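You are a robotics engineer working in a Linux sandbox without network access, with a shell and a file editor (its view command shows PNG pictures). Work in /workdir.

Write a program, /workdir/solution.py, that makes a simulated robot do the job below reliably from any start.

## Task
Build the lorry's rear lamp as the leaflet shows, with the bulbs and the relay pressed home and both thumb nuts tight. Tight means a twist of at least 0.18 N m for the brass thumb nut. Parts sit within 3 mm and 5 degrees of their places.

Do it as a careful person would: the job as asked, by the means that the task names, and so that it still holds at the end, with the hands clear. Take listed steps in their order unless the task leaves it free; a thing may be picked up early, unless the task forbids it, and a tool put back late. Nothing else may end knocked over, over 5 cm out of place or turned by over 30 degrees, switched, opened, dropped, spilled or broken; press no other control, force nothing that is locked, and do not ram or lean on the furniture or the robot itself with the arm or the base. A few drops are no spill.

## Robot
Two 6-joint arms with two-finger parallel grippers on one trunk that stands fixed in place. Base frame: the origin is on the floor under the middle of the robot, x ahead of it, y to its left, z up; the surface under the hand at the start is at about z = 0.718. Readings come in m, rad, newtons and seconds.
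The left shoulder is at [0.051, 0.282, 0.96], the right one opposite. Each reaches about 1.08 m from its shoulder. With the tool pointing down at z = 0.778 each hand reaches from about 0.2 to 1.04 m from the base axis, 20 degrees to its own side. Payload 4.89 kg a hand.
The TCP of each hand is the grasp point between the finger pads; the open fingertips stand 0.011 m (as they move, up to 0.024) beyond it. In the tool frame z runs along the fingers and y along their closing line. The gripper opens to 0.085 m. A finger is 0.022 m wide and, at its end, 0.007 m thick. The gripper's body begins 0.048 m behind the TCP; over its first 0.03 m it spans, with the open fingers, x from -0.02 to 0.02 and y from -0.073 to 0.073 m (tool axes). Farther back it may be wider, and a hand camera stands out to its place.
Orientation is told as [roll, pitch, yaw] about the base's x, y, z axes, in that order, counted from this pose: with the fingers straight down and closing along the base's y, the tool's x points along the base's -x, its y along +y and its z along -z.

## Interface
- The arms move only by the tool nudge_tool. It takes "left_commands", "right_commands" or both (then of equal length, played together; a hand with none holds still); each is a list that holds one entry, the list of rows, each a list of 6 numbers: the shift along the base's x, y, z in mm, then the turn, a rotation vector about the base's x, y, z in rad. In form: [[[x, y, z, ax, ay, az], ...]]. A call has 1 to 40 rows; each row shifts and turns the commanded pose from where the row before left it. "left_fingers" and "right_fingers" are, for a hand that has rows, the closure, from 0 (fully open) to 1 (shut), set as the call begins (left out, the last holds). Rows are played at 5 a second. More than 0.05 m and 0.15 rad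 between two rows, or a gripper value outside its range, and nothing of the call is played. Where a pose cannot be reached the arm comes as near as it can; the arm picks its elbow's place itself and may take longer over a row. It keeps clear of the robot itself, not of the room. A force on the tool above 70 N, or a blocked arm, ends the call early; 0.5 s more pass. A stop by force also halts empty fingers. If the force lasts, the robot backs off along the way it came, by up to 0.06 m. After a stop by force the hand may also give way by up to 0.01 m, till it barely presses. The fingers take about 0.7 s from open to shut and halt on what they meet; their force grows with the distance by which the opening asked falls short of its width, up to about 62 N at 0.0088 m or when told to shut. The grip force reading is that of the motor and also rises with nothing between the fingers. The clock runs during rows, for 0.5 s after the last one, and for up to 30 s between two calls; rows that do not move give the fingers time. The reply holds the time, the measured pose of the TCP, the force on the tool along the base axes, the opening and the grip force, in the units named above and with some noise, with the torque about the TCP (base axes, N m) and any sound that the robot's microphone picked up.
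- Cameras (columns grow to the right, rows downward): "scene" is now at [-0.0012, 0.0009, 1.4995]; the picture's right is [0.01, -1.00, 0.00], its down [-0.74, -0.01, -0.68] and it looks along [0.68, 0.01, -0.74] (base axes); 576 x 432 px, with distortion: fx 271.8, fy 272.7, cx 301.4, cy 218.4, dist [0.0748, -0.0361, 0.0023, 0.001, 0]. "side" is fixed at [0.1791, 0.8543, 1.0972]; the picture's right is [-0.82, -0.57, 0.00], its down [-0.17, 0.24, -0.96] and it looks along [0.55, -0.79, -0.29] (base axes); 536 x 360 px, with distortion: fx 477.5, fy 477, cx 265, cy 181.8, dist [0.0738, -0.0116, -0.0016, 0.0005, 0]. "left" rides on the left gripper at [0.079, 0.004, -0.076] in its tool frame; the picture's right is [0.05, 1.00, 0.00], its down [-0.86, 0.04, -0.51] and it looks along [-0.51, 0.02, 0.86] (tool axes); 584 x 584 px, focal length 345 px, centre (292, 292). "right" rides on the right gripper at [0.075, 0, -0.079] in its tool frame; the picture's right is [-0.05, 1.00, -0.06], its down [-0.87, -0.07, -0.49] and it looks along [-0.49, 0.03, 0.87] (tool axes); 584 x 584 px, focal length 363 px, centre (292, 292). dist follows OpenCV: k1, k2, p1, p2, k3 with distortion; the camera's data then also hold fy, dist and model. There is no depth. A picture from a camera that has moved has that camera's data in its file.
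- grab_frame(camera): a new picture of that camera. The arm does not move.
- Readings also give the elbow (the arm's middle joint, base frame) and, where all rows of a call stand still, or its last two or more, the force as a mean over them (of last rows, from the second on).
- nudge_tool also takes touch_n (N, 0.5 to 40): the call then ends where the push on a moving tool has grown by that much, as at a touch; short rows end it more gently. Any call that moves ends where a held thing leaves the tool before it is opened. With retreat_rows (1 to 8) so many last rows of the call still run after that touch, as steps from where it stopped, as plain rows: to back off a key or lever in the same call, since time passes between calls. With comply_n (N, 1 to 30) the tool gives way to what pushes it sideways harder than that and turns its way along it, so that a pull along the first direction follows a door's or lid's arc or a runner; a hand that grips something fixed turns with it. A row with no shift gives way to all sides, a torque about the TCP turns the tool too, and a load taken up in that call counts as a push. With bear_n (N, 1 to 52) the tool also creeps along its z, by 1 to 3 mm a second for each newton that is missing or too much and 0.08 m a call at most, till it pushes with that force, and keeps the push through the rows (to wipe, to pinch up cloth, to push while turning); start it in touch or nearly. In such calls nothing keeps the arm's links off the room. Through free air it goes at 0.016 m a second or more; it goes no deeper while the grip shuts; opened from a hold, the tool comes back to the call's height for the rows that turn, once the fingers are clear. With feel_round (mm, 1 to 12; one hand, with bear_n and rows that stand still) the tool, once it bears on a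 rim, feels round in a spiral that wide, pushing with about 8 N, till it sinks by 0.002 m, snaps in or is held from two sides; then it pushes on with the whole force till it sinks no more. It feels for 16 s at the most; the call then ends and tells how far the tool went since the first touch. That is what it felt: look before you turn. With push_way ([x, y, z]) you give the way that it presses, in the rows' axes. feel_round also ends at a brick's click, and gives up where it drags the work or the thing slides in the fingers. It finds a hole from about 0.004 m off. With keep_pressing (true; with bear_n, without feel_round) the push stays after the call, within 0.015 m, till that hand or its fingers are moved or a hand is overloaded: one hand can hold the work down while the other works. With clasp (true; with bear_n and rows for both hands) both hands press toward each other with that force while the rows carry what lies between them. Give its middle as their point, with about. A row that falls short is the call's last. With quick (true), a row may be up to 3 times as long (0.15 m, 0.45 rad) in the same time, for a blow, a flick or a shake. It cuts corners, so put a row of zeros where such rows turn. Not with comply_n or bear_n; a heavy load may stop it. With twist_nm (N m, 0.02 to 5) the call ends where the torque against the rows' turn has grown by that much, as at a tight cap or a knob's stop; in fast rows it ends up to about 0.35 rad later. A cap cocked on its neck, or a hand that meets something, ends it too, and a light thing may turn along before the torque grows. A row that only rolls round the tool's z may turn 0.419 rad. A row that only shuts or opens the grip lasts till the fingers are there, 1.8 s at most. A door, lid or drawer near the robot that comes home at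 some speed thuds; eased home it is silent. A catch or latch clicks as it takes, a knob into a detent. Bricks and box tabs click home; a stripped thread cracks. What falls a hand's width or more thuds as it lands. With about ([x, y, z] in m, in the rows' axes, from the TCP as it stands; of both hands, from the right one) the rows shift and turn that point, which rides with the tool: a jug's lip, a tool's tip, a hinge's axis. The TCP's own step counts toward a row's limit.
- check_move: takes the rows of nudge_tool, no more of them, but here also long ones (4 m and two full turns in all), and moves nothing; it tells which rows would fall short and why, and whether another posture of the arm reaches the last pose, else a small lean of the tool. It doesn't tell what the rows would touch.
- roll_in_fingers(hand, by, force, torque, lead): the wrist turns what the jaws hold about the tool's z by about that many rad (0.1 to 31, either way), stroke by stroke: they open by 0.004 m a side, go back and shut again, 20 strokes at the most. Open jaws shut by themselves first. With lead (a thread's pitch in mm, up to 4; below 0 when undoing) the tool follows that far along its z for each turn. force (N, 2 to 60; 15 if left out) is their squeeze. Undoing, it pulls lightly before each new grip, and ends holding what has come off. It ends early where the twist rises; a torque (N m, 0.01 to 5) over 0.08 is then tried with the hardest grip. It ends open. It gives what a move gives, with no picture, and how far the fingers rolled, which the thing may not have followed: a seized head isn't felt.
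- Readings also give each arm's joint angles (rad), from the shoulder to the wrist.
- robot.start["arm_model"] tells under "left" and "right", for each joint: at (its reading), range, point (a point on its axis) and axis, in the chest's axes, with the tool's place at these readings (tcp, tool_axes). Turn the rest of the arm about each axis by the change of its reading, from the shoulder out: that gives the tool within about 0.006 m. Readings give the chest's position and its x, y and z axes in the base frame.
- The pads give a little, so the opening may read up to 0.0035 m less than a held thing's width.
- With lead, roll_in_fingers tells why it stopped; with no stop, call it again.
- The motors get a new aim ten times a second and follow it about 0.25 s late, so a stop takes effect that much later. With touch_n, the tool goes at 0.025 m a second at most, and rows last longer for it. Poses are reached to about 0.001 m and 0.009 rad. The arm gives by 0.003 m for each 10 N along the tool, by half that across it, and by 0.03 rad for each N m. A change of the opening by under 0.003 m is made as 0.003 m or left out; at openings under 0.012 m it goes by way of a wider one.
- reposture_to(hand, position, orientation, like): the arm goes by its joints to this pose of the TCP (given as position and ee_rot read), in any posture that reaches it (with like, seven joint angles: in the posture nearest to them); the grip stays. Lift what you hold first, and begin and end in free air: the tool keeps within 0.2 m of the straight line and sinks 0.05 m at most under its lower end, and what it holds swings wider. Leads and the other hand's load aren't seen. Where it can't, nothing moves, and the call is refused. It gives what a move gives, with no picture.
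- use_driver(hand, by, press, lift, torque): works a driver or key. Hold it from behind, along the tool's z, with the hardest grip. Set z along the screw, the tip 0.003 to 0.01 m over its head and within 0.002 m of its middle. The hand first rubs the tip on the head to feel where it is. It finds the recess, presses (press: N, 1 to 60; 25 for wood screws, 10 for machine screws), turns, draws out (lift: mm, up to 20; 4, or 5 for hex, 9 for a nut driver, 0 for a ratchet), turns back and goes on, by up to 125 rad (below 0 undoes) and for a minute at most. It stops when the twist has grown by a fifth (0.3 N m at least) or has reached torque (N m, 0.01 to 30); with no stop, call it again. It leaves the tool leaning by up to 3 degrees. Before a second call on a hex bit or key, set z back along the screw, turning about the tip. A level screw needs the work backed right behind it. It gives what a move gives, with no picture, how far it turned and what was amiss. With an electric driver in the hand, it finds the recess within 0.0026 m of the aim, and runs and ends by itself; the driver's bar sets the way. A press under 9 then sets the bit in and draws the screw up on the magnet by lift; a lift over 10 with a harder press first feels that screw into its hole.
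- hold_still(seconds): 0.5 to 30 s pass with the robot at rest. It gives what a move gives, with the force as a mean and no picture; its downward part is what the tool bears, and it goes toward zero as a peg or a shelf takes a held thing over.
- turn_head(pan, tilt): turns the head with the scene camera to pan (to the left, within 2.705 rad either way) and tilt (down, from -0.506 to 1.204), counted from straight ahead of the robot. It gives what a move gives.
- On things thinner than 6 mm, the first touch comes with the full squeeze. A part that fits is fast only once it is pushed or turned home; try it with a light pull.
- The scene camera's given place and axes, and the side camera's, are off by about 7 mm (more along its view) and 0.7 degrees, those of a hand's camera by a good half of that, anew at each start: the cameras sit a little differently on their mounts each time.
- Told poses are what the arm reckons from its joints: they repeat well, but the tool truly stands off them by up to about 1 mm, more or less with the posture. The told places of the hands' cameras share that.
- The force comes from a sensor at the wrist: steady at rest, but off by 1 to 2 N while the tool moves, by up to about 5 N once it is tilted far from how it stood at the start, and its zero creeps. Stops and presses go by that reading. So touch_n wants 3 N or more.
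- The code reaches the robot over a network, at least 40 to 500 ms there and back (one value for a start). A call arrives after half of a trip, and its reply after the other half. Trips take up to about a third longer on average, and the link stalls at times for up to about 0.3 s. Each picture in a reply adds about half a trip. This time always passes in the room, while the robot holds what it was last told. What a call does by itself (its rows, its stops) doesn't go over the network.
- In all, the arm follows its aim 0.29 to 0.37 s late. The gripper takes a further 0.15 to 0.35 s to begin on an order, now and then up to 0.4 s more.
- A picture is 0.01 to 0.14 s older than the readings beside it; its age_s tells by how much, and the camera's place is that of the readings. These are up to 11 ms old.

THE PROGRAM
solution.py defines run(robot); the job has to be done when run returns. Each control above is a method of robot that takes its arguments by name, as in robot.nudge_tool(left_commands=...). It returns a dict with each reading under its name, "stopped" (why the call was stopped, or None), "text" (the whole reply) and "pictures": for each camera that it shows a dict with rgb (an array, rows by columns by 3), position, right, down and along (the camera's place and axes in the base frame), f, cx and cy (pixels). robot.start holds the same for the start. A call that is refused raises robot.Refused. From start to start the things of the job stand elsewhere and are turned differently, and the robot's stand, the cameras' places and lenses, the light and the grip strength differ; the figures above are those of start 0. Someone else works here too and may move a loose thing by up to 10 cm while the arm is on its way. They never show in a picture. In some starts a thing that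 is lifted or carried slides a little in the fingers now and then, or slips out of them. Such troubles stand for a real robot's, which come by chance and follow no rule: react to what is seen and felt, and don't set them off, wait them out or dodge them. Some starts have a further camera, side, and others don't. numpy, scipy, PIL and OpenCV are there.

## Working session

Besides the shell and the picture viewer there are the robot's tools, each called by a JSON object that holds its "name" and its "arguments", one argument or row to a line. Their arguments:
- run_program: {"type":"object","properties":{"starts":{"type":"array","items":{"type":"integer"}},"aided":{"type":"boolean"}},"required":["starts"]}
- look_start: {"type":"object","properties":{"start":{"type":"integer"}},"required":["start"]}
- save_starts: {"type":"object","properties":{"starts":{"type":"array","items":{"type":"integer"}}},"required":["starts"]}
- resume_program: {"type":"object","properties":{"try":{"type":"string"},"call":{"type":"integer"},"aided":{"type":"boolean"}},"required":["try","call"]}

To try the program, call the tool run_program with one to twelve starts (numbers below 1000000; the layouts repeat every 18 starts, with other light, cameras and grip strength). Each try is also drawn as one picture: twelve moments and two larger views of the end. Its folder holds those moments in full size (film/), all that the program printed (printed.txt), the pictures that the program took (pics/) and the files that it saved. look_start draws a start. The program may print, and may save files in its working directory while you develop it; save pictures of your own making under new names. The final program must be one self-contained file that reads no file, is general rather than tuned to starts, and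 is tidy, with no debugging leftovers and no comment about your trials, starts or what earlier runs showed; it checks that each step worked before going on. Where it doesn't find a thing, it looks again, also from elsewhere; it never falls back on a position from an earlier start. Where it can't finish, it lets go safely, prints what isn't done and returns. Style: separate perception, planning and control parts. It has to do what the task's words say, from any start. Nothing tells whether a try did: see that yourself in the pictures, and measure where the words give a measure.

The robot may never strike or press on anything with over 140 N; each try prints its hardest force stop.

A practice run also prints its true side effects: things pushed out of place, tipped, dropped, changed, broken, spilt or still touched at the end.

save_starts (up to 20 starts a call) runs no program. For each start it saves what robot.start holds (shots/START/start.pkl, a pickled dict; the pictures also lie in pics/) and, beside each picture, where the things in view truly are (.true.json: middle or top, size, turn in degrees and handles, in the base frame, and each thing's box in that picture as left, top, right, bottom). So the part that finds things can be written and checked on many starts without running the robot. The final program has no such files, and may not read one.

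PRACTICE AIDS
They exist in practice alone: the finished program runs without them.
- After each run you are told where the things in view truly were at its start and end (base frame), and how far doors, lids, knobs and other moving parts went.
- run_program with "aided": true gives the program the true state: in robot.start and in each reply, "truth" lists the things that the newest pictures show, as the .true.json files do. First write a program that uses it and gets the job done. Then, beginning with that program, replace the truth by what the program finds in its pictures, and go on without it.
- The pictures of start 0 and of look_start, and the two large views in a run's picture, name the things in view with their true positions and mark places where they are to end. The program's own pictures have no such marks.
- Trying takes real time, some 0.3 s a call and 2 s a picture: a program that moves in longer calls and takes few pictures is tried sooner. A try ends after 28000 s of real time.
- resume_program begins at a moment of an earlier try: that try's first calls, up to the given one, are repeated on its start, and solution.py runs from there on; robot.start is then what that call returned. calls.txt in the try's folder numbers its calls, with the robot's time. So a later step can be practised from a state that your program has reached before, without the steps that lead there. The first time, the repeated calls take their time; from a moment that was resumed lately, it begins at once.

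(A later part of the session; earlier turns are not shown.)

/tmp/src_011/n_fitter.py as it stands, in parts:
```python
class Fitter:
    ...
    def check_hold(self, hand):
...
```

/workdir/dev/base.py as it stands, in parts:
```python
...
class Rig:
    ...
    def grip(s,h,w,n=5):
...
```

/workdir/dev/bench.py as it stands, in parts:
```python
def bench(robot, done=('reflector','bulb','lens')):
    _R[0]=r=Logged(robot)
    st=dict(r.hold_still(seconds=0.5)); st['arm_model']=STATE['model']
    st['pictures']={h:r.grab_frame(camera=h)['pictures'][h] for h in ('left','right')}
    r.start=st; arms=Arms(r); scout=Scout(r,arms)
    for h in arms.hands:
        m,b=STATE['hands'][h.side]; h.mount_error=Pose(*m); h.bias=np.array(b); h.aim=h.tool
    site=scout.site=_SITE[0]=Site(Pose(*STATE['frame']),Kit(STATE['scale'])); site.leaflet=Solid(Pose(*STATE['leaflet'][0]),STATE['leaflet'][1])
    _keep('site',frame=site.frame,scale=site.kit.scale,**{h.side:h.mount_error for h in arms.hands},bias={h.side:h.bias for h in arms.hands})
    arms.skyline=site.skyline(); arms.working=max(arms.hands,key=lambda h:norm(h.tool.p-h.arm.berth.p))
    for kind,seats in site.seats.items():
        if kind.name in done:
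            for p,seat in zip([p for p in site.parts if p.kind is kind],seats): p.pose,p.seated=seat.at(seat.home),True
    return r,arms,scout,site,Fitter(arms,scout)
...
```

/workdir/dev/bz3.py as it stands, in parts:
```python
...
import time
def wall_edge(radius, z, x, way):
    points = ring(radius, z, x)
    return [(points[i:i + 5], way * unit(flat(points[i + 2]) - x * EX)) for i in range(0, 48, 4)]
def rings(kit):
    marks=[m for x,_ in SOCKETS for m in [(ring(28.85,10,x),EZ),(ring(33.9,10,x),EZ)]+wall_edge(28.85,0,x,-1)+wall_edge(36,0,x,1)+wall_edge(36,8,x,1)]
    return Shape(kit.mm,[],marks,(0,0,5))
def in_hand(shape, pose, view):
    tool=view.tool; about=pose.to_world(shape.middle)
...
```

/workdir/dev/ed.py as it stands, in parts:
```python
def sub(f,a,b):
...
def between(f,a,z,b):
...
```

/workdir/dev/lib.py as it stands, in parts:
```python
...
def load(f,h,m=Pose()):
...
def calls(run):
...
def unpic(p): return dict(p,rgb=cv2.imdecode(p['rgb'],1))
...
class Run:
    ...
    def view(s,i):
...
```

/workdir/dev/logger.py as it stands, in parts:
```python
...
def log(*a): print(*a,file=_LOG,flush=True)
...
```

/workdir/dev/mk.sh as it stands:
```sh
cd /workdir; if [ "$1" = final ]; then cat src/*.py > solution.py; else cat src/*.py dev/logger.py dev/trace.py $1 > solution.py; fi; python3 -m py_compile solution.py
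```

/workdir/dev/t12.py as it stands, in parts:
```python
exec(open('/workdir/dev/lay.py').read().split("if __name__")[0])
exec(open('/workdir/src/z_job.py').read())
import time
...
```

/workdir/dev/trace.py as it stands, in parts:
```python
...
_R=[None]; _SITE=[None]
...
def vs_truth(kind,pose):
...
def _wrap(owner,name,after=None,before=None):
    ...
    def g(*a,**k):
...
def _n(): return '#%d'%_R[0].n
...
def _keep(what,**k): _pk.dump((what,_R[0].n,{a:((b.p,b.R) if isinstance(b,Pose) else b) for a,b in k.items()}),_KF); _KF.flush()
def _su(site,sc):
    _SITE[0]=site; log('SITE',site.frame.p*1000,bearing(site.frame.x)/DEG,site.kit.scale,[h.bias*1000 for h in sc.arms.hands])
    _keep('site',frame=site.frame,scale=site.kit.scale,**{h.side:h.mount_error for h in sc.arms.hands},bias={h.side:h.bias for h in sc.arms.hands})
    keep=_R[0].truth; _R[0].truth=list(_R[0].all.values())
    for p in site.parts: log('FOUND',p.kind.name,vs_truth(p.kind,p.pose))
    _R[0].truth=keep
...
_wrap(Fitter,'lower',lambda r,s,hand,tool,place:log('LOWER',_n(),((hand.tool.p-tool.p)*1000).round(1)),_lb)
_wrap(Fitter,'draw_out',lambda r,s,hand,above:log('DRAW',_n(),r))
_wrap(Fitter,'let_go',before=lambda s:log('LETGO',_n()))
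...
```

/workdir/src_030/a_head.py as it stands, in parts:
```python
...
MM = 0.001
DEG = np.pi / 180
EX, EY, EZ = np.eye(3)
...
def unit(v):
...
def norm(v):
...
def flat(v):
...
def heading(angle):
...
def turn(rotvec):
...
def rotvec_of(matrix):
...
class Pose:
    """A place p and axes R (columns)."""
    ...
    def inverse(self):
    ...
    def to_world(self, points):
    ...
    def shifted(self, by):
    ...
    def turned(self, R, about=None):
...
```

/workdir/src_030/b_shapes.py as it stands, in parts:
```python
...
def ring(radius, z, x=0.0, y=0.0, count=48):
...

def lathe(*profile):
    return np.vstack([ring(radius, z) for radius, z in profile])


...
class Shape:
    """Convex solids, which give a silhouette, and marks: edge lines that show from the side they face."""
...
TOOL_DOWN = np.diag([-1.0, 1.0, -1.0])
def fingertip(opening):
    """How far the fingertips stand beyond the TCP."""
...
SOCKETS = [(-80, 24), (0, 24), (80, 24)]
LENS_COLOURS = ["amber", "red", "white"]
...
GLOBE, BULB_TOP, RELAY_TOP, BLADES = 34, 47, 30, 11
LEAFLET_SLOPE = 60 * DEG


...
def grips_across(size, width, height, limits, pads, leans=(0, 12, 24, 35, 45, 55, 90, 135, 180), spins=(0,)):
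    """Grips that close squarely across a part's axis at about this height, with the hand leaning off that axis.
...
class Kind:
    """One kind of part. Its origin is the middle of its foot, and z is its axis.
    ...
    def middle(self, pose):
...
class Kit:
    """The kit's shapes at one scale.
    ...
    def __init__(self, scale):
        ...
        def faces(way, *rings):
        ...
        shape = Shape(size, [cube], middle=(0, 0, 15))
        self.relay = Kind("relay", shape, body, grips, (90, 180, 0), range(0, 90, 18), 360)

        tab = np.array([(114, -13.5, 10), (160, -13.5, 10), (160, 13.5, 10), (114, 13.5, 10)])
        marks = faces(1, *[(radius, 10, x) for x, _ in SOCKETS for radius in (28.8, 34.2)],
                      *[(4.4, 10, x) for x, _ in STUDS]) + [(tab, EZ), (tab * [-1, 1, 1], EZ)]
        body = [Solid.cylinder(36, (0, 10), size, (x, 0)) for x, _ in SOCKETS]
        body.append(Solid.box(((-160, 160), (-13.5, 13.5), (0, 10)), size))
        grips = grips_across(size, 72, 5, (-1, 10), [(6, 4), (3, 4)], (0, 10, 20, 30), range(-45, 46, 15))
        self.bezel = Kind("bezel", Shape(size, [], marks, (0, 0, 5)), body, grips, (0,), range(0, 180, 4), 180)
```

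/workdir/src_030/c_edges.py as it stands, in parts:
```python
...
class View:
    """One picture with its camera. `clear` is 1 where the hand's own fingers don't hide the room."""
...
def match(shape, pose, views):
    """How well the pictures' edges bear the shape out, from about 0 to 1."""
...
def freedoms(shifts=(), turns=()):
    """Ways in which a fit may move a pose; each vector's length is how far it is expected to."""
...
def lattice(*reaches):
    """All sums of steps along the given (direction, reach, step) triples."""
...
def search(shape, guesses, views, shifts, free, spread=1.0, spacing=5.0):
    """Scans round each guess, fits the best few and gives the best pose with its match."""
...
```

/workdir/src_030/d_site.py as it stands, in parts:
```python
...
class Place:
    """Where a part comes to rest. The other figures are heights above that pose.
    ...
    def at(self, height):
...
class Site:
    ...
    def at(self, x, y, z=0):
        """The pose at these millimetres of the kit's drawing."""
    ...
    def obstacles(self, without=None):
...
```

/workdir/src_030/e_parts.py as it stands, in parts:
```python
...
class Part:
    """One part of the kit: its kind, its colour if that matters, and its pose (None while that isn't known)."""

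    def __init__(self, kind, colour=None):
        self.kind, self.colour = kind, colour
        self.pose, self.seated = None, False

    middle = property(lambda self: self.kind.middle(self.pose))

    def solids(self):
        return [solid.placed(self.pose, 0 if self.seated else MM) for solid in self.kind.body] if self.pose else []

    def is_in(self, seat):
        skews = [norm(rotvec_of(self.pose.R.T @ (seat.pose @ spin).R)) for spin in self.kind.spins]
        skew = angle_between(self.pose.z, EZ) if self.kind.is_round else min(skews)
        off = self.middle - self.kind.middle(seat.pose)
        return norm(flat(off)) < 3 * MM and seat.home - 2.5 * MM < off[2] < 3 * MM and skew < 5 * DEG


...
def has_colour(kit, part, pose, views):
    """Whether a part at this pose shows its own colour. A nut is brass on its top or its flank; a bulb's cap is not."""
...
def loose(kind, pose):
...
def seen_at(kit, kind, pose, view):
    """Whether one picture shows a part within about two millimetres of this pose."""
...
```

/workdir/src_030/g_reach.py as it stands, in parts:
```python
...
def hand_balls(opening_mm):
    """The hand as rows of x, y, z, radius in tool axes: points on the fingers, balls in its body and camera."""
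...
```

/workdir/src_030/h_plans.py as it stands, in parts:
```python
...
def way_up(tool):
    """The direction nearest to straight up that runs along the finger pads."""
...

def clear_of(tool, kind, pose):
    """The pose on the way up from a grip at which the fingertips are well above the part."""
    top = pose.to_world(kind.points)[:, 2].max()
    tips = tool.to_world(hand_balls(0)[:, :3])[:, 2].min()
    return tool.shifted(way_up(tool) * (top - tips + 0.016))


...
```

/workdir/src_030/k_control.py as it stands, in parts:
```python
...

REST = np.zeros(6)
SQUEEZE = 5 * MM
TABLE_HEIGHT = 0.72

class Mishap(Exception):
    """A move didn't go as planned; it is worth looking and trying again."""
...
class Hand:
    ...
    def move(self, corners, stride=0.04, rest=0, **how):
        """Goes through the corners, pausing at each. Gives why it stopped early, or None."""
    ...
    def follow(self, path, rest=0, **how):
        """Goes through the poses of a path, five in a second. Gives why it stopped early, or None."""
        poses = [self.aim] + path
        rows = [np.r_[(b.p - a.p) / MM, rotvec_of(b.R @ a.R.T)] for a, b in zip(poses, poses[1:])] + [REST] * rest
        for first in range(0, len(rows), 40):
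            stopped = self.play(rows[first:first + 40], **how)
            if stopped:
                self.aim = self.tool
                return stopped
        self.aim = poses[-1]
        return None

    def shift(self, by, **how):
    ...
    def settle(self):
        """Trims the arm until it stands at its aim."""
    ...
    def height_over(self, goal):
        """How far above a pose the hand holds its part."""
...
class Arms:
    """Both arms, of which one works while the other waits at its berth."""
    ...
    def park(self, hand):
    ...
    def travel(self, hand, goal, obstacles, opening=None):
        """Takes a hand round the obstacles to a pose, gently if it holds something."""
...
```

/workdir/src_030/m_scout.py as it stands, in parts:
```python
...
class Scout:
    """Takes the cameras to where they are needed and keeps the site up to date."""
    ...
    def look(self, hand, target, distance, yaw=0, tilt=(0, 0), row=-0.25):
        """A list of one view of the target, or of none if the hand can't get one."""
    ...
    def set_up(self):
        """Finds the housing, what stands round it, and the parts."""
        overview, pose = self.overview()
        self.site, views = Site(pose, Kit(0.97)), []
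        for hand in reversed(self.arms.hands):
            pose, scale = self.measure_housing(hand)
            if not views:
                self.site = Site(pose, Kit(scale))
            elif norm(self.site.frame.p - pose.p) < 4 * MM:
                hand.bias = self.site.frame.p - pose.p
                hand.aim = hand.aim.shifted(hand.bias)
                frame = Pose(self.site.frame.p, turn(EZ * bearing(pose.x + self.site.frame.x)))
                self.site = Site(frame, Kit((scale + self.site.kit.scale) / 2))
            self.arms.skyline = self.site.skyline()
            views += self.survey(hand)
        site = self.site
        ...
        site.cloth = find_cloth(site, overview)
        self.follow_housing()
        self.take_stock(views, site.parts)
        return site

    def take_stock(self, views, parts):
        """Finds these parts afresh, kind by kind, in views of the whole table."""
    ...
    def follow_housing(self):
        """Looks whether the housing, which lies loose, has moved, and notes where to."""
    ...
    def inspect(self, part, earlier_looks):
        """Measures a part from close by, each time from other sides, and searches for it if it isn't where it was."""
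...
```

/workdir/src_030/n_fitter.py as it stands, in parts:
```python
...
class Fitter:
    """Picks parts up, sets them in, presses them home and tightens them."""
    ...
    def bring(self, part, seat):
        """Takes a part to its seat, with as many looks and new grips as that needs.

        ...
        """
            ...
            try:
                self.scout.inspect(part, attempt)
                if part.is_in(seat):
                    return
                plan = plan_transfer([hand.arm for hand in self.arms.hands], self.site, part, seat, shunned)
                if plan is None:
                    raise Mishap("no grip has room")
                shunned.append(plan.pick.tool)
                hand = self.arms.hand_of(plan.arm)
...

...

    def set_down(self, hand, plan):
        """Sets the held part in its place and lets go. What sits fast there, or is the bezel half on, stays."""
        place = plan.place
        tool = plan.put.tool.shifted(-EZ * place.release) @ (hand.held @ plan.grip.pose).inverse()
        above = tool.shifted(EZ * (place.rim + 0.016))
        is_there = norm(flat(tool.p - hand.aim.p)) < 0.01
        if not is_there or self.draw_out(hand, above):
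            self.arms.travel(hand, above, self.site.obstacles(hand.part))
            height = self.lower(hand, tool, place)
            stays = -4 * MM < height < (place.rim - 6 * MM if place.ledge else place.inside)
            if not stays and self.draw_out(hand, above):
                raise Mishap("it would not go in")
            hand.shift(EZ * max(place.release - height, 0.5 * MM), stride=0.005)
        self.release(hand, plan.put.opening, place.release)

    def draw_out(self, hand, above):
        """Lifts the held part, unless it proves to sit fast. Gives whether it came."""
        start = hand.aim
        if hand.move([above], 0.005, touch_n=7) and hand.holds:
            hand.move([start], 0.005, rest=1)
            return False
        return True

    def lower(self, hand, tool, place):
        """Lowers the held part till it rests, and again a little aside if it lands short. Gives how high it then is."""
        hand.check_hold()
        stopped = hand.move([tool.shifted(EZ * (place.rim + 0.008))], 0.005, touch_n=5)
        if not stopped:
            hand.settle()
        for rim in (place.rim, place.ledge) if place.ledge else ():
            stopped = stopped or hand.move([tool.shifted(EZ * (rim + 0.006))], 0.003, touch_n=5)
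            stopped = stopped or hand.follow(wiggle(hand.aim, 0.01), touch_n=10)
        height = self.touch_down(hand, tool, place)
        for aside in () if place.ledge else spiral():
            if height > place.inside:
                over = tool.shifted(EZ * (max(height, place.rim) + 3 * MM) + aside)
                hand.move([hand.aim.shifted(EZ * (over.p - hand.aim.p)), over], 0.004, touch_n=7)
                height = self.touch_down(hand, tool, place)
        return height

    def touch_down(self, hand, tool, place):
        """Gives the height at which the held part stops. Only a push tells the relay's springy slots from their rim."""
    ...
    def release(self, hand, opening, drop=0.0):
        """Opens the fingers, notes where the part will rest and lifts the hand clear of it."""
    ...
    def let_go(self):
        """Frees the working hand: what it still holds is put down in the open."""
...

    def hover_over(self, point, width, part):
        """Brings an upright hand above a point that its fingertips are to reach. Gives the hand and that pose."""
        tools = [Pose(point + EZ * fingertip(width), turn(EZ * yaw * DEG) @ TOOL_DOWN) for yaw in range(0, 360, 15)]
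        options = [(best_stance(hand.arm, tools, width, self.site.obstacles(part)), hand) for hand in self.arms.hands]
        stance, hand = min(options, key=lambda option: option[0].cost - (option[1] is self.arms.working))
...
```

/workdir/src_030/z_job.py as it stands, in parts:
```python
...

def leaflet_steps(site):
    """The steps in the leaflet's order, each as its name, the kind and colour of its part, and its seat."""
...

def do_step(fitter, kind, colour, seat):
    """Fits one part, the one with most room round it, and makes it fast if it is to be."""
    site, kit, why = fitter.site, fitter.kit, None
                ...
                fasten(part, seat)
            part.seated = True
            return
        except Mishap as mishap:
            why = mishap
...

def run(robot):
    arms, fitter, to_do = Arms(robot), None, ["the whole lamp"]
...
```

```bash
cd /workdir; cat > /tmp/q.py <<'E'
exec(open('/workdir/dev/lib.py').read())
C=calls('029_start205')
for lo in (388,392):
    rows=np.vstack([np.array(kw.get('right_commands') or kw['left_commands'])[0] for n,kw,rep in C[lo:lo+3]])
    print(rows.sum(0), np.round(rows[:,:3],1).sum(0), np.round(rows[:,3:],3).sum(0)*1000, 'meas',(np.array(C[lo+2][2]['right_position'])-C[lo-1][2]['right_position'])*1000)
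    for k in range(3):
        r=np.array(C[lo+k][1]['right_commands'])[0]; print('  ',r.sum(0)[:3],np.round(r[:,:3],1).sum(0),(np.array(C[lo+k][2]['right_position'])-C[lo+k-1][2]['right_position'])*1000)
print(C[389][2]['text'][:900])
E
python3 /tmp/q.py; grep -E '^ *(388|389)\b' runs/029_start205/calls.txt | cut -c1-400
```

```text
[  0.   0. -10.   0.  -0.   0.] [ -0.7   1.1 -11.9] [ 0.  0. 11.] meas [ -0.6   1.1 -12.4]
   [-1.44  0.2  -3.36] [-1.7  0.5 -4. ] [-1.8  0.5 -3.8]
   [ 2.23 -0.61 -3.36] [ 2.  -0.2 -4. ] [ 1.6  0.  -3.8]
   [-0.79  0.4  -3.28] [-1.   0.8 -3.9] [-0.4  0.6 -4.8]
[  0.   0. -10.   0.  -0.   0.] [ -0.7   1.1 -11.9] [ 0.  0. 11.] meas [  0.2   0.6 -12. ]
   [-1.44  0.2  -3.36] [-1.7  0.5 -4. ] [-1.2  0.5 -4.2]
   [ 2.23 -0.61 -3.36] [ 2.  -0.2 -4. ] [ 1.9 -0.2 -4. ]
   [-0.79  0.4  -3.28] [-1.   0.8 -3.9] [-0.5  0.3 -3.8]
time: 683.2
left_position: [0.4495, 0.4987, 0.9998]
left_ee_rot: [0.005, 0.0, -0.004]
left_wrist_force: [0.1, -0.3, -0.6]
left_wrist_torque: [0.04, 0.01, -0.03]
left_opening: 0.0852
left_gripper_force: 0.1
left_joint angles: [-0.541, -0.225, 0.0, 2.142, 1.916, 1.574, -0.545]
left_elbow: [-0.0181, 0.3649, 1.3741]
right_position: [0.7174, 0.0015, 0.8101]
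right_ee_rot: [-0.005, 0.002, 1.024]
right_wrist_force: [0.7, 0.4, -1.8]
right_wrist_torque: [-0.05, 0.11, -0.01]
right_opening: 0.0703
right_gripper_force: 52.8
right_joint angles: [0.4, 0.864, 0.0, 1.196, 2.061, 1.578, -0.625]
right_elbow: [0.3548, -0.2881, 1.236]
right joints allow a turn about the tool's z of: [3.665, -2.443]
chest position: [-0.0, 0.0001, 0.9599]
chest axes: [[1.0, 0.0, 0.0], [0.0, 1.0, 0.0], [0.0, 0.0, 1.0]]
head pan, tilt: [0.037, 0.84]
388 674.4 s nudge_tool
389 683.2 s nudge_tool
```

```bash
cd /workdir
cat > /tmp/e.py <<'E'
exec(open('/workdir/dev/ed.py').read())
sub('src/k_control.py','''REST = np.zeros(6)
''','''REST = np.zeros(6)
ROW_GRAIN = np.repeat([0.1, 0.001], 3)
''')
sub('src/k_control.py','''        """Goes through the poses of a path, five in a second. Gives why it stopped early, or None."""
        poses = [self.aim] + path
        rows = [np.r_[(b.p - a.p) / MM, rotvec_of(b.R @ a.R.T)] for a, b in zip(poses, poses[1:])] + [REST] * rest
''','''        """Goes through the poses of a path, five in a second. Gives why it stopped early, or None.

        The robot rounds each row, so what is rounded off one is carried over to the next.
        """
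        poses = [self.aim] + path
        rows = [np.r_[(b.p - a.p) / MM, rotvec_of(b.R @ a.R.T)] for a, b in zip(poses, poses[1:])] + [REST] * rest
        rows = np.diff(np.round(np.cumsum([REST] + rows, 0) / ROW_GRAIN), axis=0) * ROW_GRAIN
''')
sub('src/b_shapes.py','''def lathe(*profile):''','''def wall_edge(radius, z, x, way):
    """The edge of a round wall as arcs, each with the way that it faces: outward for 1, inward for -1."""
    points = ring(radius, z, x)
    return [(points[i:i + 5], way * unit(flat(points[i + 2]) - x * EX)) for i in range(0, 48, 4)]


def lathe(*profile):''')
sub('src/b_shapes.py','''        grips = grips_across(size, 72, 5, (-1, 10), [(6, 4), (3, 4)], (0, 10, 20, 30), range(-45, 46, 15))
        self.bezel = Kind("bezel", Shape(size, [], marks, (0, 0, 5)), body, grips, (0,), range(0, 180, 4), 180)
''','''        grips = grips_across(size, 70.7, 5, (-1, 10), [(6, 4), (3, 4)], (0, 10, 20, 30), RING_FLATS)
        self.bezel = Kind("bezel", Shape(size, [], marks, (0, 0, 5)), body, grips, (0,), range(0, 180, 4), 180)
        marks = [mark for x, _ in SOCKETS for mark in faces(1, (28.85, 10, x), (33.9, 10, x))
                 + wall_edge(28.85, 0, x, -1) + wall_edge(36, 0, x, 1) + wall_edge(36, 8, x, 1)]
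        self.rings = Shape(size, [], marks, (0, 0, 5))
''')
sub('src/b_shapes.py','''LEAFLET_SLOPE = 60 * DEG
''','''RING_FLATS = (-33.75, -11.25, 11.25, 33.75)
LEAFLET_SLOPE = 60 * DEG
''')
open('/workdir/src/e_parts.py','a').write('''

def bezel_in_fingers(kit, guess, view):
    """The held bezel's pose as the hand's own camera shows it; the guess stands unless the picture is clear."""
    pose, tool = guess, view.tool
    free = freedoms([0.002 * tool.x, 0.0003 * tool.y, 0.002 * tool.z], [0.004 * tool.x, 0.03 * tool.y, 0.03 * pose.z])
    for span in (1.0, 0.5):
        skews = span * lattice((pose.z, 4.1 * DEG, 2 * DEG), (tool.y, 8.1 * DEG, 2 * DEG))
        shifts = span * lattice((tool.x, 7.1 * MM, MM), (tool.z, 7.1 * MM, MM))
        guesses = [pose.turned(turn(skew), kit.bezel.middle(pose)) for skew in skews]
        pose, score = search(kit.rings, guesses, [view], shifts, free, 2 * span, 10 * span)
    return pose if score > 0.3 else guess
''')
E
python3 /tmp/e.py
cat > dev/bz6.py <<'E'
exec(open('/workdir/dev/lib.py').read())
import time
rng=np.random.default_rng(0); E=[]; A=[]
for d in pickle.load(open('/workdir/dev/inhand.pkl','rb'))[int(sys.argv[1])::int(sys.argv[2])]:
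    kit=Kit(d['scale']); v=View(unpic(d['pic']),Pose(*d['mount']),Pose(*d['tool']),d['opening']); g=v.tool@Pose(*d['held'])
    t0=time.time(); P=bezel_in_fingers(kit,g,v); dt=time.time()-t0; s=match(kit.rings,P,[v])
    def dl(a,b): return np.r_[(kit.bezel.middle(a)-kit.bezel.middle(b))@b.R*1000,rotvec_of(b.R.T@a.R)/DEG].round(2)
    E.append(s)
    for k in range(2):
        g2=P.turned(turn(g.z*rng.uniform(-4,4)*DEG+v.tool.y*rng.uniform(-8,8)*DEG),kit.bezel.middle(P)).shifted(v.tool.R@(rng.uniform(-6,6,3)*(1,0.07,1))*MM); Q=bezel_in_fingers(kit,g2,v); s2=match(kit.rings,Q,[v]); A.append(dl(Q,P))
        if min(s,s2)<0.35 or np.abs(A[-1]).max()>0.7: print(' '.join(('%s s%.2f/%.2f vs plan %s | again %s'%(d['run'],s,s2,dl(P,g).round(1),A[-1].round(1))).split()))
print(len(E),dt,'min s',np.sort(E)[:4],'again sd',np.std(A,0))
E
(python3 dev/bz6.py 0 2 & python3 dev/bz6.py 1 2; wait)
```

```text
27 2.2779221534729004 min s [0.36 0.41 0.42 0.42] again sd [0.01 0.01 0.01 0.04 0.01 0.  ]
26 2.83059024810791 min s [0.38 0.43 0.43 0.44] again sd [0.01 0.01 0.02 0.04 0.01 0.  ]
```

```bash
cd /workdir; cat > /tmp/e.py <<'E'
exec(open('/workdir/dev/ed.py').read())
sub('src/e_parts.py','''    """One part of the kit: its kind, its colour if that matters, and its pose (None while that isn't known)."""
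''','''    """One part of the kit: its kind, its colour if that matters, its pose if that is known, its seat once fitted."""
''')
sub('src/e_parts.py','''        self.pose, self.seated = None, False

    middle = property(lambda self: self.kind.middle(self.pose))
''','''        self.pose = self.seat = None

    middle = property(lambda self: self.kind.middle(self.pose))
    seated = property(lambda self: self.seat is not None)
''')
between('src/h_plans.py','def clear_of(',None,'''def plan_easing(site, bezel):
    """For a bezel that hangs round the lenses, the seat of the lens at its higher end; for any other, None."""
    ends = bezel.pose.to_world(np.array([(x, 0, 0) for x, _ in SOCKETS[::2]]) * site.kit.mm)
    under = [seat for end in ends[np.argsort(ends[:, 2])] for seat in site.seats[site.kit.lens]
             if norm(flat(end - seat.pose.p)) < 7 * MM]
    return under[1] if len(under) == 2 else None


def clear_of(tool, kind, pose):
    """The pose on the way up from a grip at which the fingertips are well above the part."""
    top = pose.to_world(kind.points)[:, 2].max()
    tips = tool.to_world(hand_balls(0)[:, :3])[:, 2].min()
    return tool.shifted(way_up(tool) * max(top - tips + 0.016, 0))


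def spiral():
    """Level shifts that spread evenly outward over a few millimetres."""
    return [0.7 * MM * np.sqrt(count) * heading(count * 137.5 * DEG) for count in range(1, 27)]


def wiggle(tool, depth, reach):
    """A slow path down by this depth in level loops of this reach, on which a part finds its way over a rim."""
    seconds = np.arange(1, 81) / 5
    fade = np.clip(np.minimum(seconds, seconds[-1] - seconds), 0, 1)
    x, y = reach * fade * np.sin(2 * np.pi * seconds / np.array([[1.7], [2.3]]))
    return [tool.shifted(shift) for shift in np.column_stack([x, y, -depth * seconds / seconds[-1]])]
''')
sub('src/n_fitter.py','''                if part.is_in(seat):
                    return
''','''                if part.is_in(seat):
                    return
                if part.kind is self.kit.bezel and attempt % 4 and plan_easing(self.site, part):
                    self.ease_down(part, seat)
                    continue
''')
between('src/n_fitter.py','    def set_down(','    def touch_down(','''    def set_down(self, hand, plan):
        """Sets the held part in its place and lets go. What sits fast in a seat stays there."""
        place = plan.place
        goal = plan.put.tool.shifted(-EZ * place.release) @ plan.grip.pose.inverse()
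        tool = goal @ hand.held.inverse()
        if self.draw_out(hand):
            self.arms.travel(hand, tool.shifted(EZ * (place.rim + 0.016)), self.site.obstacles(hand.part))
            height = self.thread_on(hand, goal, place) if place.ledge else self.lower(hand, tool, place)
            if not (place.ledge or -4 * MM < height < place.inside) and self.draw_out(hand):
                raise Mishap("it would not go in")
            hand.shift(EZ * max(place.release - height, 0.5 * MM), stride=0.005)
        self.release(hand, plan.put.opening, place.release)

    def draw_out(self, hand):
        """Lifts the held part straight out of any seat that it is in. Gives False if it proves to sit fast."""
        start, foot = hand.aim, (hand.aim @ hand.held).p
        for seat in self.site.seats[hand.part.kind]:
            way = seat.at(seat.rim + 0.016).p - foot
            if norm(flat(way)) < 0.012 and way[2] > 0 and hand.shift(EZ * way, stride=0.005, touch_n=7) and hand.holds:
                hand.move([start], 0.005, rest=1)
                return False
        return True

    def thread_on(self, hand, goal, place):
        """Lowers the bezel over the lenses and studs, going by how it is seen to lie in the fingers.

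        Gives how high it stops. It is let go there in any case: lifted while it binds, it would pull the lenses off.
        """
        hand.check_hold()
        hand.held = hand.tool.inverse() @ bezel_in_fingers(self.kit, hand.tool @ hand.held, hand.look())
        tool = goal @ hand.held.inverse()
        stopped = hand.move([tool.shifted(EZ * (place.rim + gap)) for gap in (0.016, 0.004)], 0.004, rest=1, touch_n=5)
        if not stopped:
            hand.settle()
        for rim in self.rims(place):
            stopped = stopped or hand.move([tool.shifted(EZ * (rim + 2.5 * MM))], 0.003, touch_n=5)
            stopped = stopped or hand.follow(wiggle(hand.aim, 6 * MM, 1.5 * MM), touch_n=8)
        return hand.height_over(tool) if stopped else self.touch_down(hand, tool, place)

    def rims(self, place):
        return [place.ledge]

    def ease_down(self, bezel, seat):
        """With a finger either side of a lens, rubs the bezel's higher end round till it slips over what holds it."""
        lens, ring_top = plan_easing(self.site, bezel), seat.at(bezel.kind.height).p
        point = lens.at(self.kit.lens.height + 0.03).p
        hand, tool = self.hover_over(point, self.kit.lens.grips[0].width, bezel, symmetry=180)
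        above, down = hand.aim, tool.shifted(EZ * (ring_top - point))
        if hand.move([down], 0.004, touch_n=4) and (hand.tool.p - down.p)[2] > 6 * MM:
            hand.follow(wiggle(hand.aim, 2 * MM, 3 * MM), touch_n=15)
            hand.move([down], 0.004, touch_n=4)
        hand.move([above], 0.012, rest=1)
        self.scout.follow_housing()

    def lower(self, hand, tool, place):
        """Lowers the held part till it rests, and again a little aside if it lands short. Gives how high it then is."""
        hand.check_hold()
        if not hand.move([tool.shifted(EZ * (place.rim + 0.008))], 0.005, touch_n=5):
            hand.settle()
        height = self.touch_down(hand, tool, place)
        for aside in spiral():
            if height > place.inside:
                over = tool.shifted(EZ * (max(height, place.rim) + 3 * MM) + aside)
                hand.move([hand.aim.shifted(EZ * (over.p - hand.aim.p)), over], 0.004, touch_n=7)
                height = self.touch_down(hand, tool, place)
        return height

''')
sub('src/n_fitter.py','''    def hover_over(self, point, width, part):
        """Brings an upright hand above a point that its fingertips are to reach. Gives the hand and that pose."""
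        tools = [Pose(point + EZ * fingertip(width), turn(EZ * yaw * DEG) @ TOOL_DOWN) for yaw in range(0, 360, 15)]
''','''    def hover_over(self, point, width, part, symmetry=15):
        """Brings an upright hand above a point that its fingertips are to reach. Gives the hand and that pose.

        The fingers close along the housing, or turned from there by a multiple of `symmetry` degrees.
        """
        tools = [Pose(point + EZ * fingertip(width), self.site.housing.R @ turn(EZ * yaw * DEG) @ TOOL_DOWN)
                 for yaw in range(-90, 270, symmetry)]
''')
open('/workdir/src/m_scout.py','a').write('''
    def check_lenses(self):
        """Looks whether all the lenses are still in their seats, and notes any that isn't as loose."""
        kit = self.site.kit
        lenses = [part for part in self.site.parts if part.kind is kit.lens]
        views = self.look(self.arms.working, self.site.housing.p, 0.28, row=-0.15)
        for lens in lenses:
            if not (views and seen_at(kit, kit.lens, lens.pose, views[0]) and has_colour(kit, lens, lens.pose, views)):
                seat, lens.seat = lens.seat, None
                self.inspect(lens, 0)
                lens.seat = seat if lens.is_in(seat) else None
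        return all(lens.seated for lens in lenses)
''')
between('src/z_job.py','def leaflet_steps(','def do_step(','''def steps_left(site):
    """The steps still to do in the leaflet's order, each as its name, its part's kind and colour, and its seat."""
    for kind, seats in site.seats.items():
        sides = {1: [""], 2: ["left ", "right "], 3: ["left ", "middle ", "right "]}[len(seats)]
        for index, seat in enumerate(seats):
            if all(part.seat is not seat for part in site.parts):
                yield sides[index] + kind.name, kind, LENS_COLOURS[index] if kind is site.kit.lens else None, seat


''')
sub('src/z_job.py','''            part.seated = True
            return
''','''            part.seat = seat
            return part
''')
sub('src/z_job.py','''and makes it fast if it is to be."""''','''and makes it fast if it is to be. Gives that part."""''')
between('src/z_job.py','def run(robot)',None,'''def build(fitter):
    """Works through the leaflet. If a lens is missing under the bezel, that comes off and both are fitted anew."""
    site = fitter.site
    for _ in range(3):
        for _, *step in steps_left(site):
            part = do_step(fitter, *step)
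            if part.kind is site.kit.bezel and not fitter.scout.check_lenses():
                part.seat = None
                fitter.bring(part, Place(site.cradle))
                break


def run(robot):
    arms, fitter = Arms(robot), None
    try:
        scout = Scout(robot, arms)
        scout.set_up()
        fitter = Fitter(arms, scout)
        build(fitter)
    except (Trouble, Mishap, robot.Refused) as trouble:
        print(f"Stopped: {trouble}.")
        if fitter:
            fitter.let_go()
    if arms.working:
        arms.park(arms.working)
    to_do = [name for name, *_ in steps_left(fitter.site)] if fitter else ["the whole lamp"]
    print("Not done: " + ", ".join(to_do) + "." if to_do else "The lamp is built.")
''')
sub('src/m_scout.py','''        self.take_stock(views, site.parts)
        return site
''','''        self.take_stock(views, site.parts)
''')
sub('dev/trace.py','''def _su(site,sc):
''','''def _su(site,sc):
    site=sc.site
''')
sub('dev/trace.py',"lambda r,s,hand,above:log('DRAW',_n(),r))","lambda r,s,hand:r or log('DRAW',_n(),r))\n"+'''_wrap(Fitter,'thread_on',lambda r,s,hand,goal,place:log('LOWER',_n(),(((hand.tool@hand.held).p-goal.p)*1000).round(1)))
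_wrap(Fitter,'ease_down',before=lambda s,b,seat:log('EASE',_n()))
_wrap(Scout,'check_lenses',lambda r,s:log('LENSES' if r else '!! LENSES',_n(),r))
def _bf(P,kit,g,view): log('INFINGERS',_n(),vs_truth(kit.bezel,P),'s%.2f'%match(kit.rings,P,[view]),'d',((P.p-g.p)@g.R*1000).round(1),(rotvec_of(g.R.T@P.R)/DEG).round(1))
_wrap(G,'bezel_in_fingers',_bf)''')
sub('dev/bench.py','p.pose,p.seated=seat.at(seat.home),True','p.pose,p.seat=seat.at(seat.home),seat')
E
python3 /tmp/e.py; grep -n "seated *=\|\.seated," dev/*.py | grep -v "^dev/e[0-9]" | cut -c1-150; cat dev/fake.py
```

```text
dev/t11.py:29:        p.pose=seat.at(seat.home); p.seated=True
dev/t12.py:34:        p.pose=seat.at(seat.home); p.seated=True
dev/v7.py:5:    for p,seat in zip(site.parts[1:4],site.seats[kit.lens]): p.pose=seat.pose; p.seated=True
dev/w2.py:11:            if m<n and (np.abs(drawn(site,P.p)[:2])<(165,66)).all(): p=Part(R.kind(s['kind'])); p.pose=P; p.seated=True; parts.append(p)
# dry run of solution.py with an ideal kinematic robot, stale pictures and stubbed perception (catches crashes only)
import sys,os,pickle,json,numpy as np
from scipy.spatial.transform import Rotation as Rt
s=int(sys.argv[1]); chaos=float(sys.argv[2]) if len(sys.argv)>2 else 0; st=pickle.load(open(f'/workdir/shots/{s}/start.pkl','rb')); rng=np.random.default_rng(s)
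truth=list({(t['name'],tuple(t['centre'])):t for c in ('scene','left','right') for t in json.load(open(f'/workdir/shots/{s}/pics/000_{c}.true.json'))['things']}.values())
class Fake:
    class Refused(Exception): pass
    def __init__(f): f.start=dict(st,truth=truth); f.r={k:v for k,v in st.items() if k not in('pictures','arm_model')}; f.pics=0
    def nudge_tool(f,**kw):
        stop=None; fr=sys._getframe(); names=[]
        while fr: names.append(fr.f_code.co_name); fr=fr.f_back
        for h in ('left','right'):
            if h+'_commands' in kw:
                rows=np.array(kw[h+'_commands'][0]); k=3 if kw.get('quick') else 1
                assert len(rows)<=40 and np.linalg.norm(rows[:,:3],axis=1).max()<=50*k and np.linalg.norm(rows[:,3:],axis=1).max()<=.15*k,rows
                R=Rt.from_euler('xyz',f.r[h+'_ee_rot']); d=rows[:,:3].sum(0)/1000
                for r in rows: R=Rt.from_rotvec(r[3:])*R
                if kw.get('touch_n') and ('touch_down' in names or 'feel_top' in names): d[2]+=(0.008 if 'touch_down' in names else .006)+0.015*(rng.random()<chaos*3); stop='touch'
                f.r[h+'_ee_rot']=list(R.as_euler('xyz')); f.r[h+'_position']=list(np.array(f.r[h+'_position'])+d); f.r['time']+=len(rows)*.2+.8
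                if h+'_fingers' in kw:
                    grip='take' in names and 'set_fingers' in names
                    f.r[h+'_opening']=.085*(1-kw[h+'_fingers'])+0.005*grip; f.r[h+'_gripper_force']=20*grip
                elif rng.random()<chaos: f.r[h+'_gripper_force']=0
        return dict(f.r,stopped=stop,heard='snap' if rng.random()<.3 else None)
    def hold_still(f,**kw): return dict(f.r,stopped=None)
    def turn_head(f,**kw): return dict(f.r,stopped=None)
    def roll_in_fingers(f,**kw): return dict(f.r,stopped='the twist at the wrist rose to the torque asked for' if rng.random()<.5 else None,**{'fingers rolled':20})
    def grab_frame(f,camera): f.pics+=1; return dict(pictures={camera:st['pictures'][camera]},truth=truth)
os.makedirs('/tmp/fk%d'%s,exist_ok=True); os.chdir('/tmp/fk%d'%s); g={}
src=open('/workdir/solution.py').read(); stub='''
_h=[t for t in TRUTH if 'housing' in t['name']][0]; _sc=_h['size'][0]/0.33; _S=Pose(np.r_[_h['centre'][:2],_h['foot_top_z'][0]+0.015*_sc],turn(EZ*_h['yaw']*DEG))
def calibrate(views,guess): return Pose(),_S,_sc,np.ones(len(views))
def find_parts(site,parts,*a,**k):
    for p,t in zip(parts,sorted([t for t in TRUTH if parts[0].kind.name in t['name']],key=lambda t:t['name'])):
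        p.pose=p.kind.resting(turn(EZ*t['yaw']*DEG)@turn(EY*p.kind.tilts[0]*DEG),site.floor(np.array(t['centre']))+EZ*0.01*(p.kind.name=='bezel'))
def examine(site,part,views): return part.pose if RNG.random()>CHAOS else None
def _ok(f,r): return lambda *a:(f(*a),r(*a))[1]
seen_at=_ok(seen_at,lambda *a:RNG.random()>CHAOS); housing_near=_ok(housing_near,lambda site,*a:site.housing.shifted(RNG.normal(0,.0003,3)*(1,1,0)))
'''
i=src.find('\nimport pickle as _pk'); i=len(src) if i<0 else i
g.update(TRUTH=truth,RNG=rng,CHAOS=chaos); exec(compile(src[:i],'/workdir/solution.py','exec'),g); exec(stub,g); exec(src[i:],g); r=Fake(); g['run'](r); print('time',r.r['time'],'pics',r.pics)
```

```bash
cd /workdir; cat > dev/e43.py <<'E'

def truth_line(tag):
    T=_R[0].truth or []; site=_SITE[0]; z0=site.frame.p[2]; o=[]
    for t in T:
        if 'bezel' in t['name'] or 'lens' in t['name']: o.append('%s%s'%(t['name'][:3],[round(1000*(x-z0)) for x in t['foot_top_z']]))
    log('TRUTH',_n(),tag,*o)
_wrap(Scout,'sees_in',lambda r,s,part,*a:part.kind.name=='bezel' and truth_line('after set'))
_wrap(Fitter,'ease_down',lambda r,*a:truth_line('after ease'))
MODE=['']
Fitter.rims=lambda s,place:{'A':[],'B':[place.ledge],'C':[place.rim-3*MM,place.ledge],'D':[],'E':[]}[MODE[0][0]]
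_to=Fitter.thread_on
def _thread(s,hand,goal,place):
    if MODE[0] in ('D','E'):
        rng=np.random.default_rng(_R[0].n)
        if MODE[0]=='D': goal=goal.turned(turn(EZ*0.55*DEG*rng.choice([-1,1])),goal.p+goal.x*0.14*rng.choice([-1,1]))
        else: goal=goal.shifted(2.6*MM*heading(rng.uniform(0,7)))
        MODE[0]+='1'
    return _to(s,hand,goal,place)
Fitter.thread_on=_thread
def build(fitter):
    site=fitter.site; kit=site.kit; bz=site.parts[0]
    for mode in 'ABCDE':
        MODE[0]=mode
        for _,kind,colour,seat in steps_left(site):
            if kind in (kit.reflector,kit.lens): do_step(fitter,kind,colour,seat)
        log('TRIAL',mode,_n()); do_step(fitter,kit.bezel,None,site.seats[kit.bezel][0]); truth_line('end')
        if mode=='E': fitter.scout.check_lenses(); return
        log('OFF',_n()); bz.seat=None; fitter.bring(bz,Place(site.cradle)); fitter.scout.check_lenses()
E
sh dev/mk.sh; (timeout 550 python3 dev/fake.py 3 0.03 2>&1 | tail -5); grep -v '^ *#' /tmp/fk3/log.txt | awk '/STEP bezel/{f=1;next} /STEP/{f=0} f' | cut -c1-150 | head -20
```

```text
The lamp is built.
time 1004.9999999999999 pics 187
EXAMINE #388 bezel at[-15.5 160.9 0. ] t0 err[ 0. 0. -0.] T0 s0.14
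PLAN bezel R c2.2 tilt0/0 w70 op85/85 seat
SEEN #390 bezel at[-15.5 160.9 0. ] t0 err[ 0. 0. -0.] T0 s0.20 [-0.2  0.9  0.5]
!! thread_on Mishap it slipped out of the fingers #396
!! set_down Mishap it slipped out of the fingers #396
LETGO #396
HOUSING #401 [-0.5 -0.1] 0.00 s0.14 [0. 0.]
EXAMINE #405 bezel at[-0.7 24.2 5.1] t0 err[-136.8 -7.5 5.1] T0 s-0.00
EASE #405
HOUSING #411 [-1.  0.] 0.00 s0.32 [0. 0.]
EXAMINE #415 bezel at[-0.7 24.2 5.1] t0 err[-136.8 -7.5 5.1] T0 s-0.00
EASE #415
HOUSING #421 [-1.  -0.3] 0.00 s0.23 [0. 0.]
EXAMINE #425 bezel at[-0.7 24.2 5.1] t0 err[-136.8 -7.5 5.1] T0 s-0.00
EASE #425
HOUSING #431 [-1.3  0.1] 0.00 s0.38 [0. 0.]
EXAMINE #435 bezel None was at[-0.7 24.2 5.1] t0 err[-136.8 -7.5 5.1] T0
SEARCH #441 False bezel [[-11.0, 162.0, 1.0], [-10.0, 162.0, 2.0], [62.0, 156.0, -9.0]]
EXAMINE #445 bezel at[-10.7 162. 1.1] t1 err[ 0.9 -4.8 1.1] T0 s0.43
PLAN bezel R c3.2 tilt20/20 w70 op85/85 seat
```

```bash
cd /workdir; sh dev/mk.sh dev/e43.py; (timeout 550 python3 dev/fake.py 3 0.0 2>&1 | tail -5); grep -v '^ *#' /tmp/fk3/log.txt | tail -22 | cut -c1-130
```

```text
Not done: left bulb, middle bulb, right bulb, left thumb nut, right thumb nut, relay.
time 811.0000000000007 pics 173
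EXAMINE #464 lens at[-0.4 24.5 28. ] t0 err[-26.6 277.1 14.9] T0 s0.00
SEEN #464 lens at[79.6 24.5 28. ] t0 err[-30.8 197.5 14.9] T0 s0.01 [1.2 0.5 0.6]
LENSES #464 True
TRIAL E #464
==== STEP bezel  #464 t750
EXAMINE #468 bezel at[ 0. 155. 0.] t0 err[ -6.7 -15.1 -0. ] T0 s0.04
PLAN bezel R c1.8 tilt0/0 w70 op85/85 seat
SEEN #470 bezel at[ 0. 155. 0.] t0 err[ -6.7 -15.1 -0. ] T0 s0.06 [ 0.7 -0.   0.5]
INFINGERS #477 at[-0.4 24.6 76.9] t0 err[-136.5 -7.8 76.7] T0 s-0.09 d [0. 0. 0.] [0. 0. 0.]
LOWER #479 [0.1 0.  0. ]
HOUSING #486 [-0.6  0.3] 0.00 s0.16 [0. 0.]
SEEN #486 bezel at[-0.4 24.5 9. ] t0 err[-136.6 -7.9 8.9] T0 s0.01 [1.8 0.1 0.6]
TRUTH #486 after set amb[-15, 41] red[-15, 41] whi[-24, 32] chr[-5, 5]
EXAMINE #490 bezel at[-0.4 24.5 9. ] t0 err[-136.6 -7.9 8.9] T0 s0.00
TRUTH #490 end amb[-15, 41] red[-15, 41] whi[-24, 32] chr[-5, 5]
SEEN #492 lens at[-80.4 24.5 28. ] t0 err[306.6 155.8 23.9] T0 s0.00 [0. 0. 0.]
EXAMINE #496 lens at[-80.4 24.5 28. ] t0 err[306.6 155.8 23.9] T0 s0.00
SEEN #496 lens at[-0.4 24.5 28. ] t0 err[-26.6 277.1 14.9] T0 s0.00 [-0.  0.  0.]
EXAMINE #500 lens at[-0.4 24.5 28. ] t0 err[-26.6 277.1 14.9] T0 s0.00
SEEN #500 lens at[79.6 24.5 28. ] t0 err[-30.8 197.5 14.9] T0 s0.01 [1.2 0.5 0.6]
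LENSES #500 True
END
```

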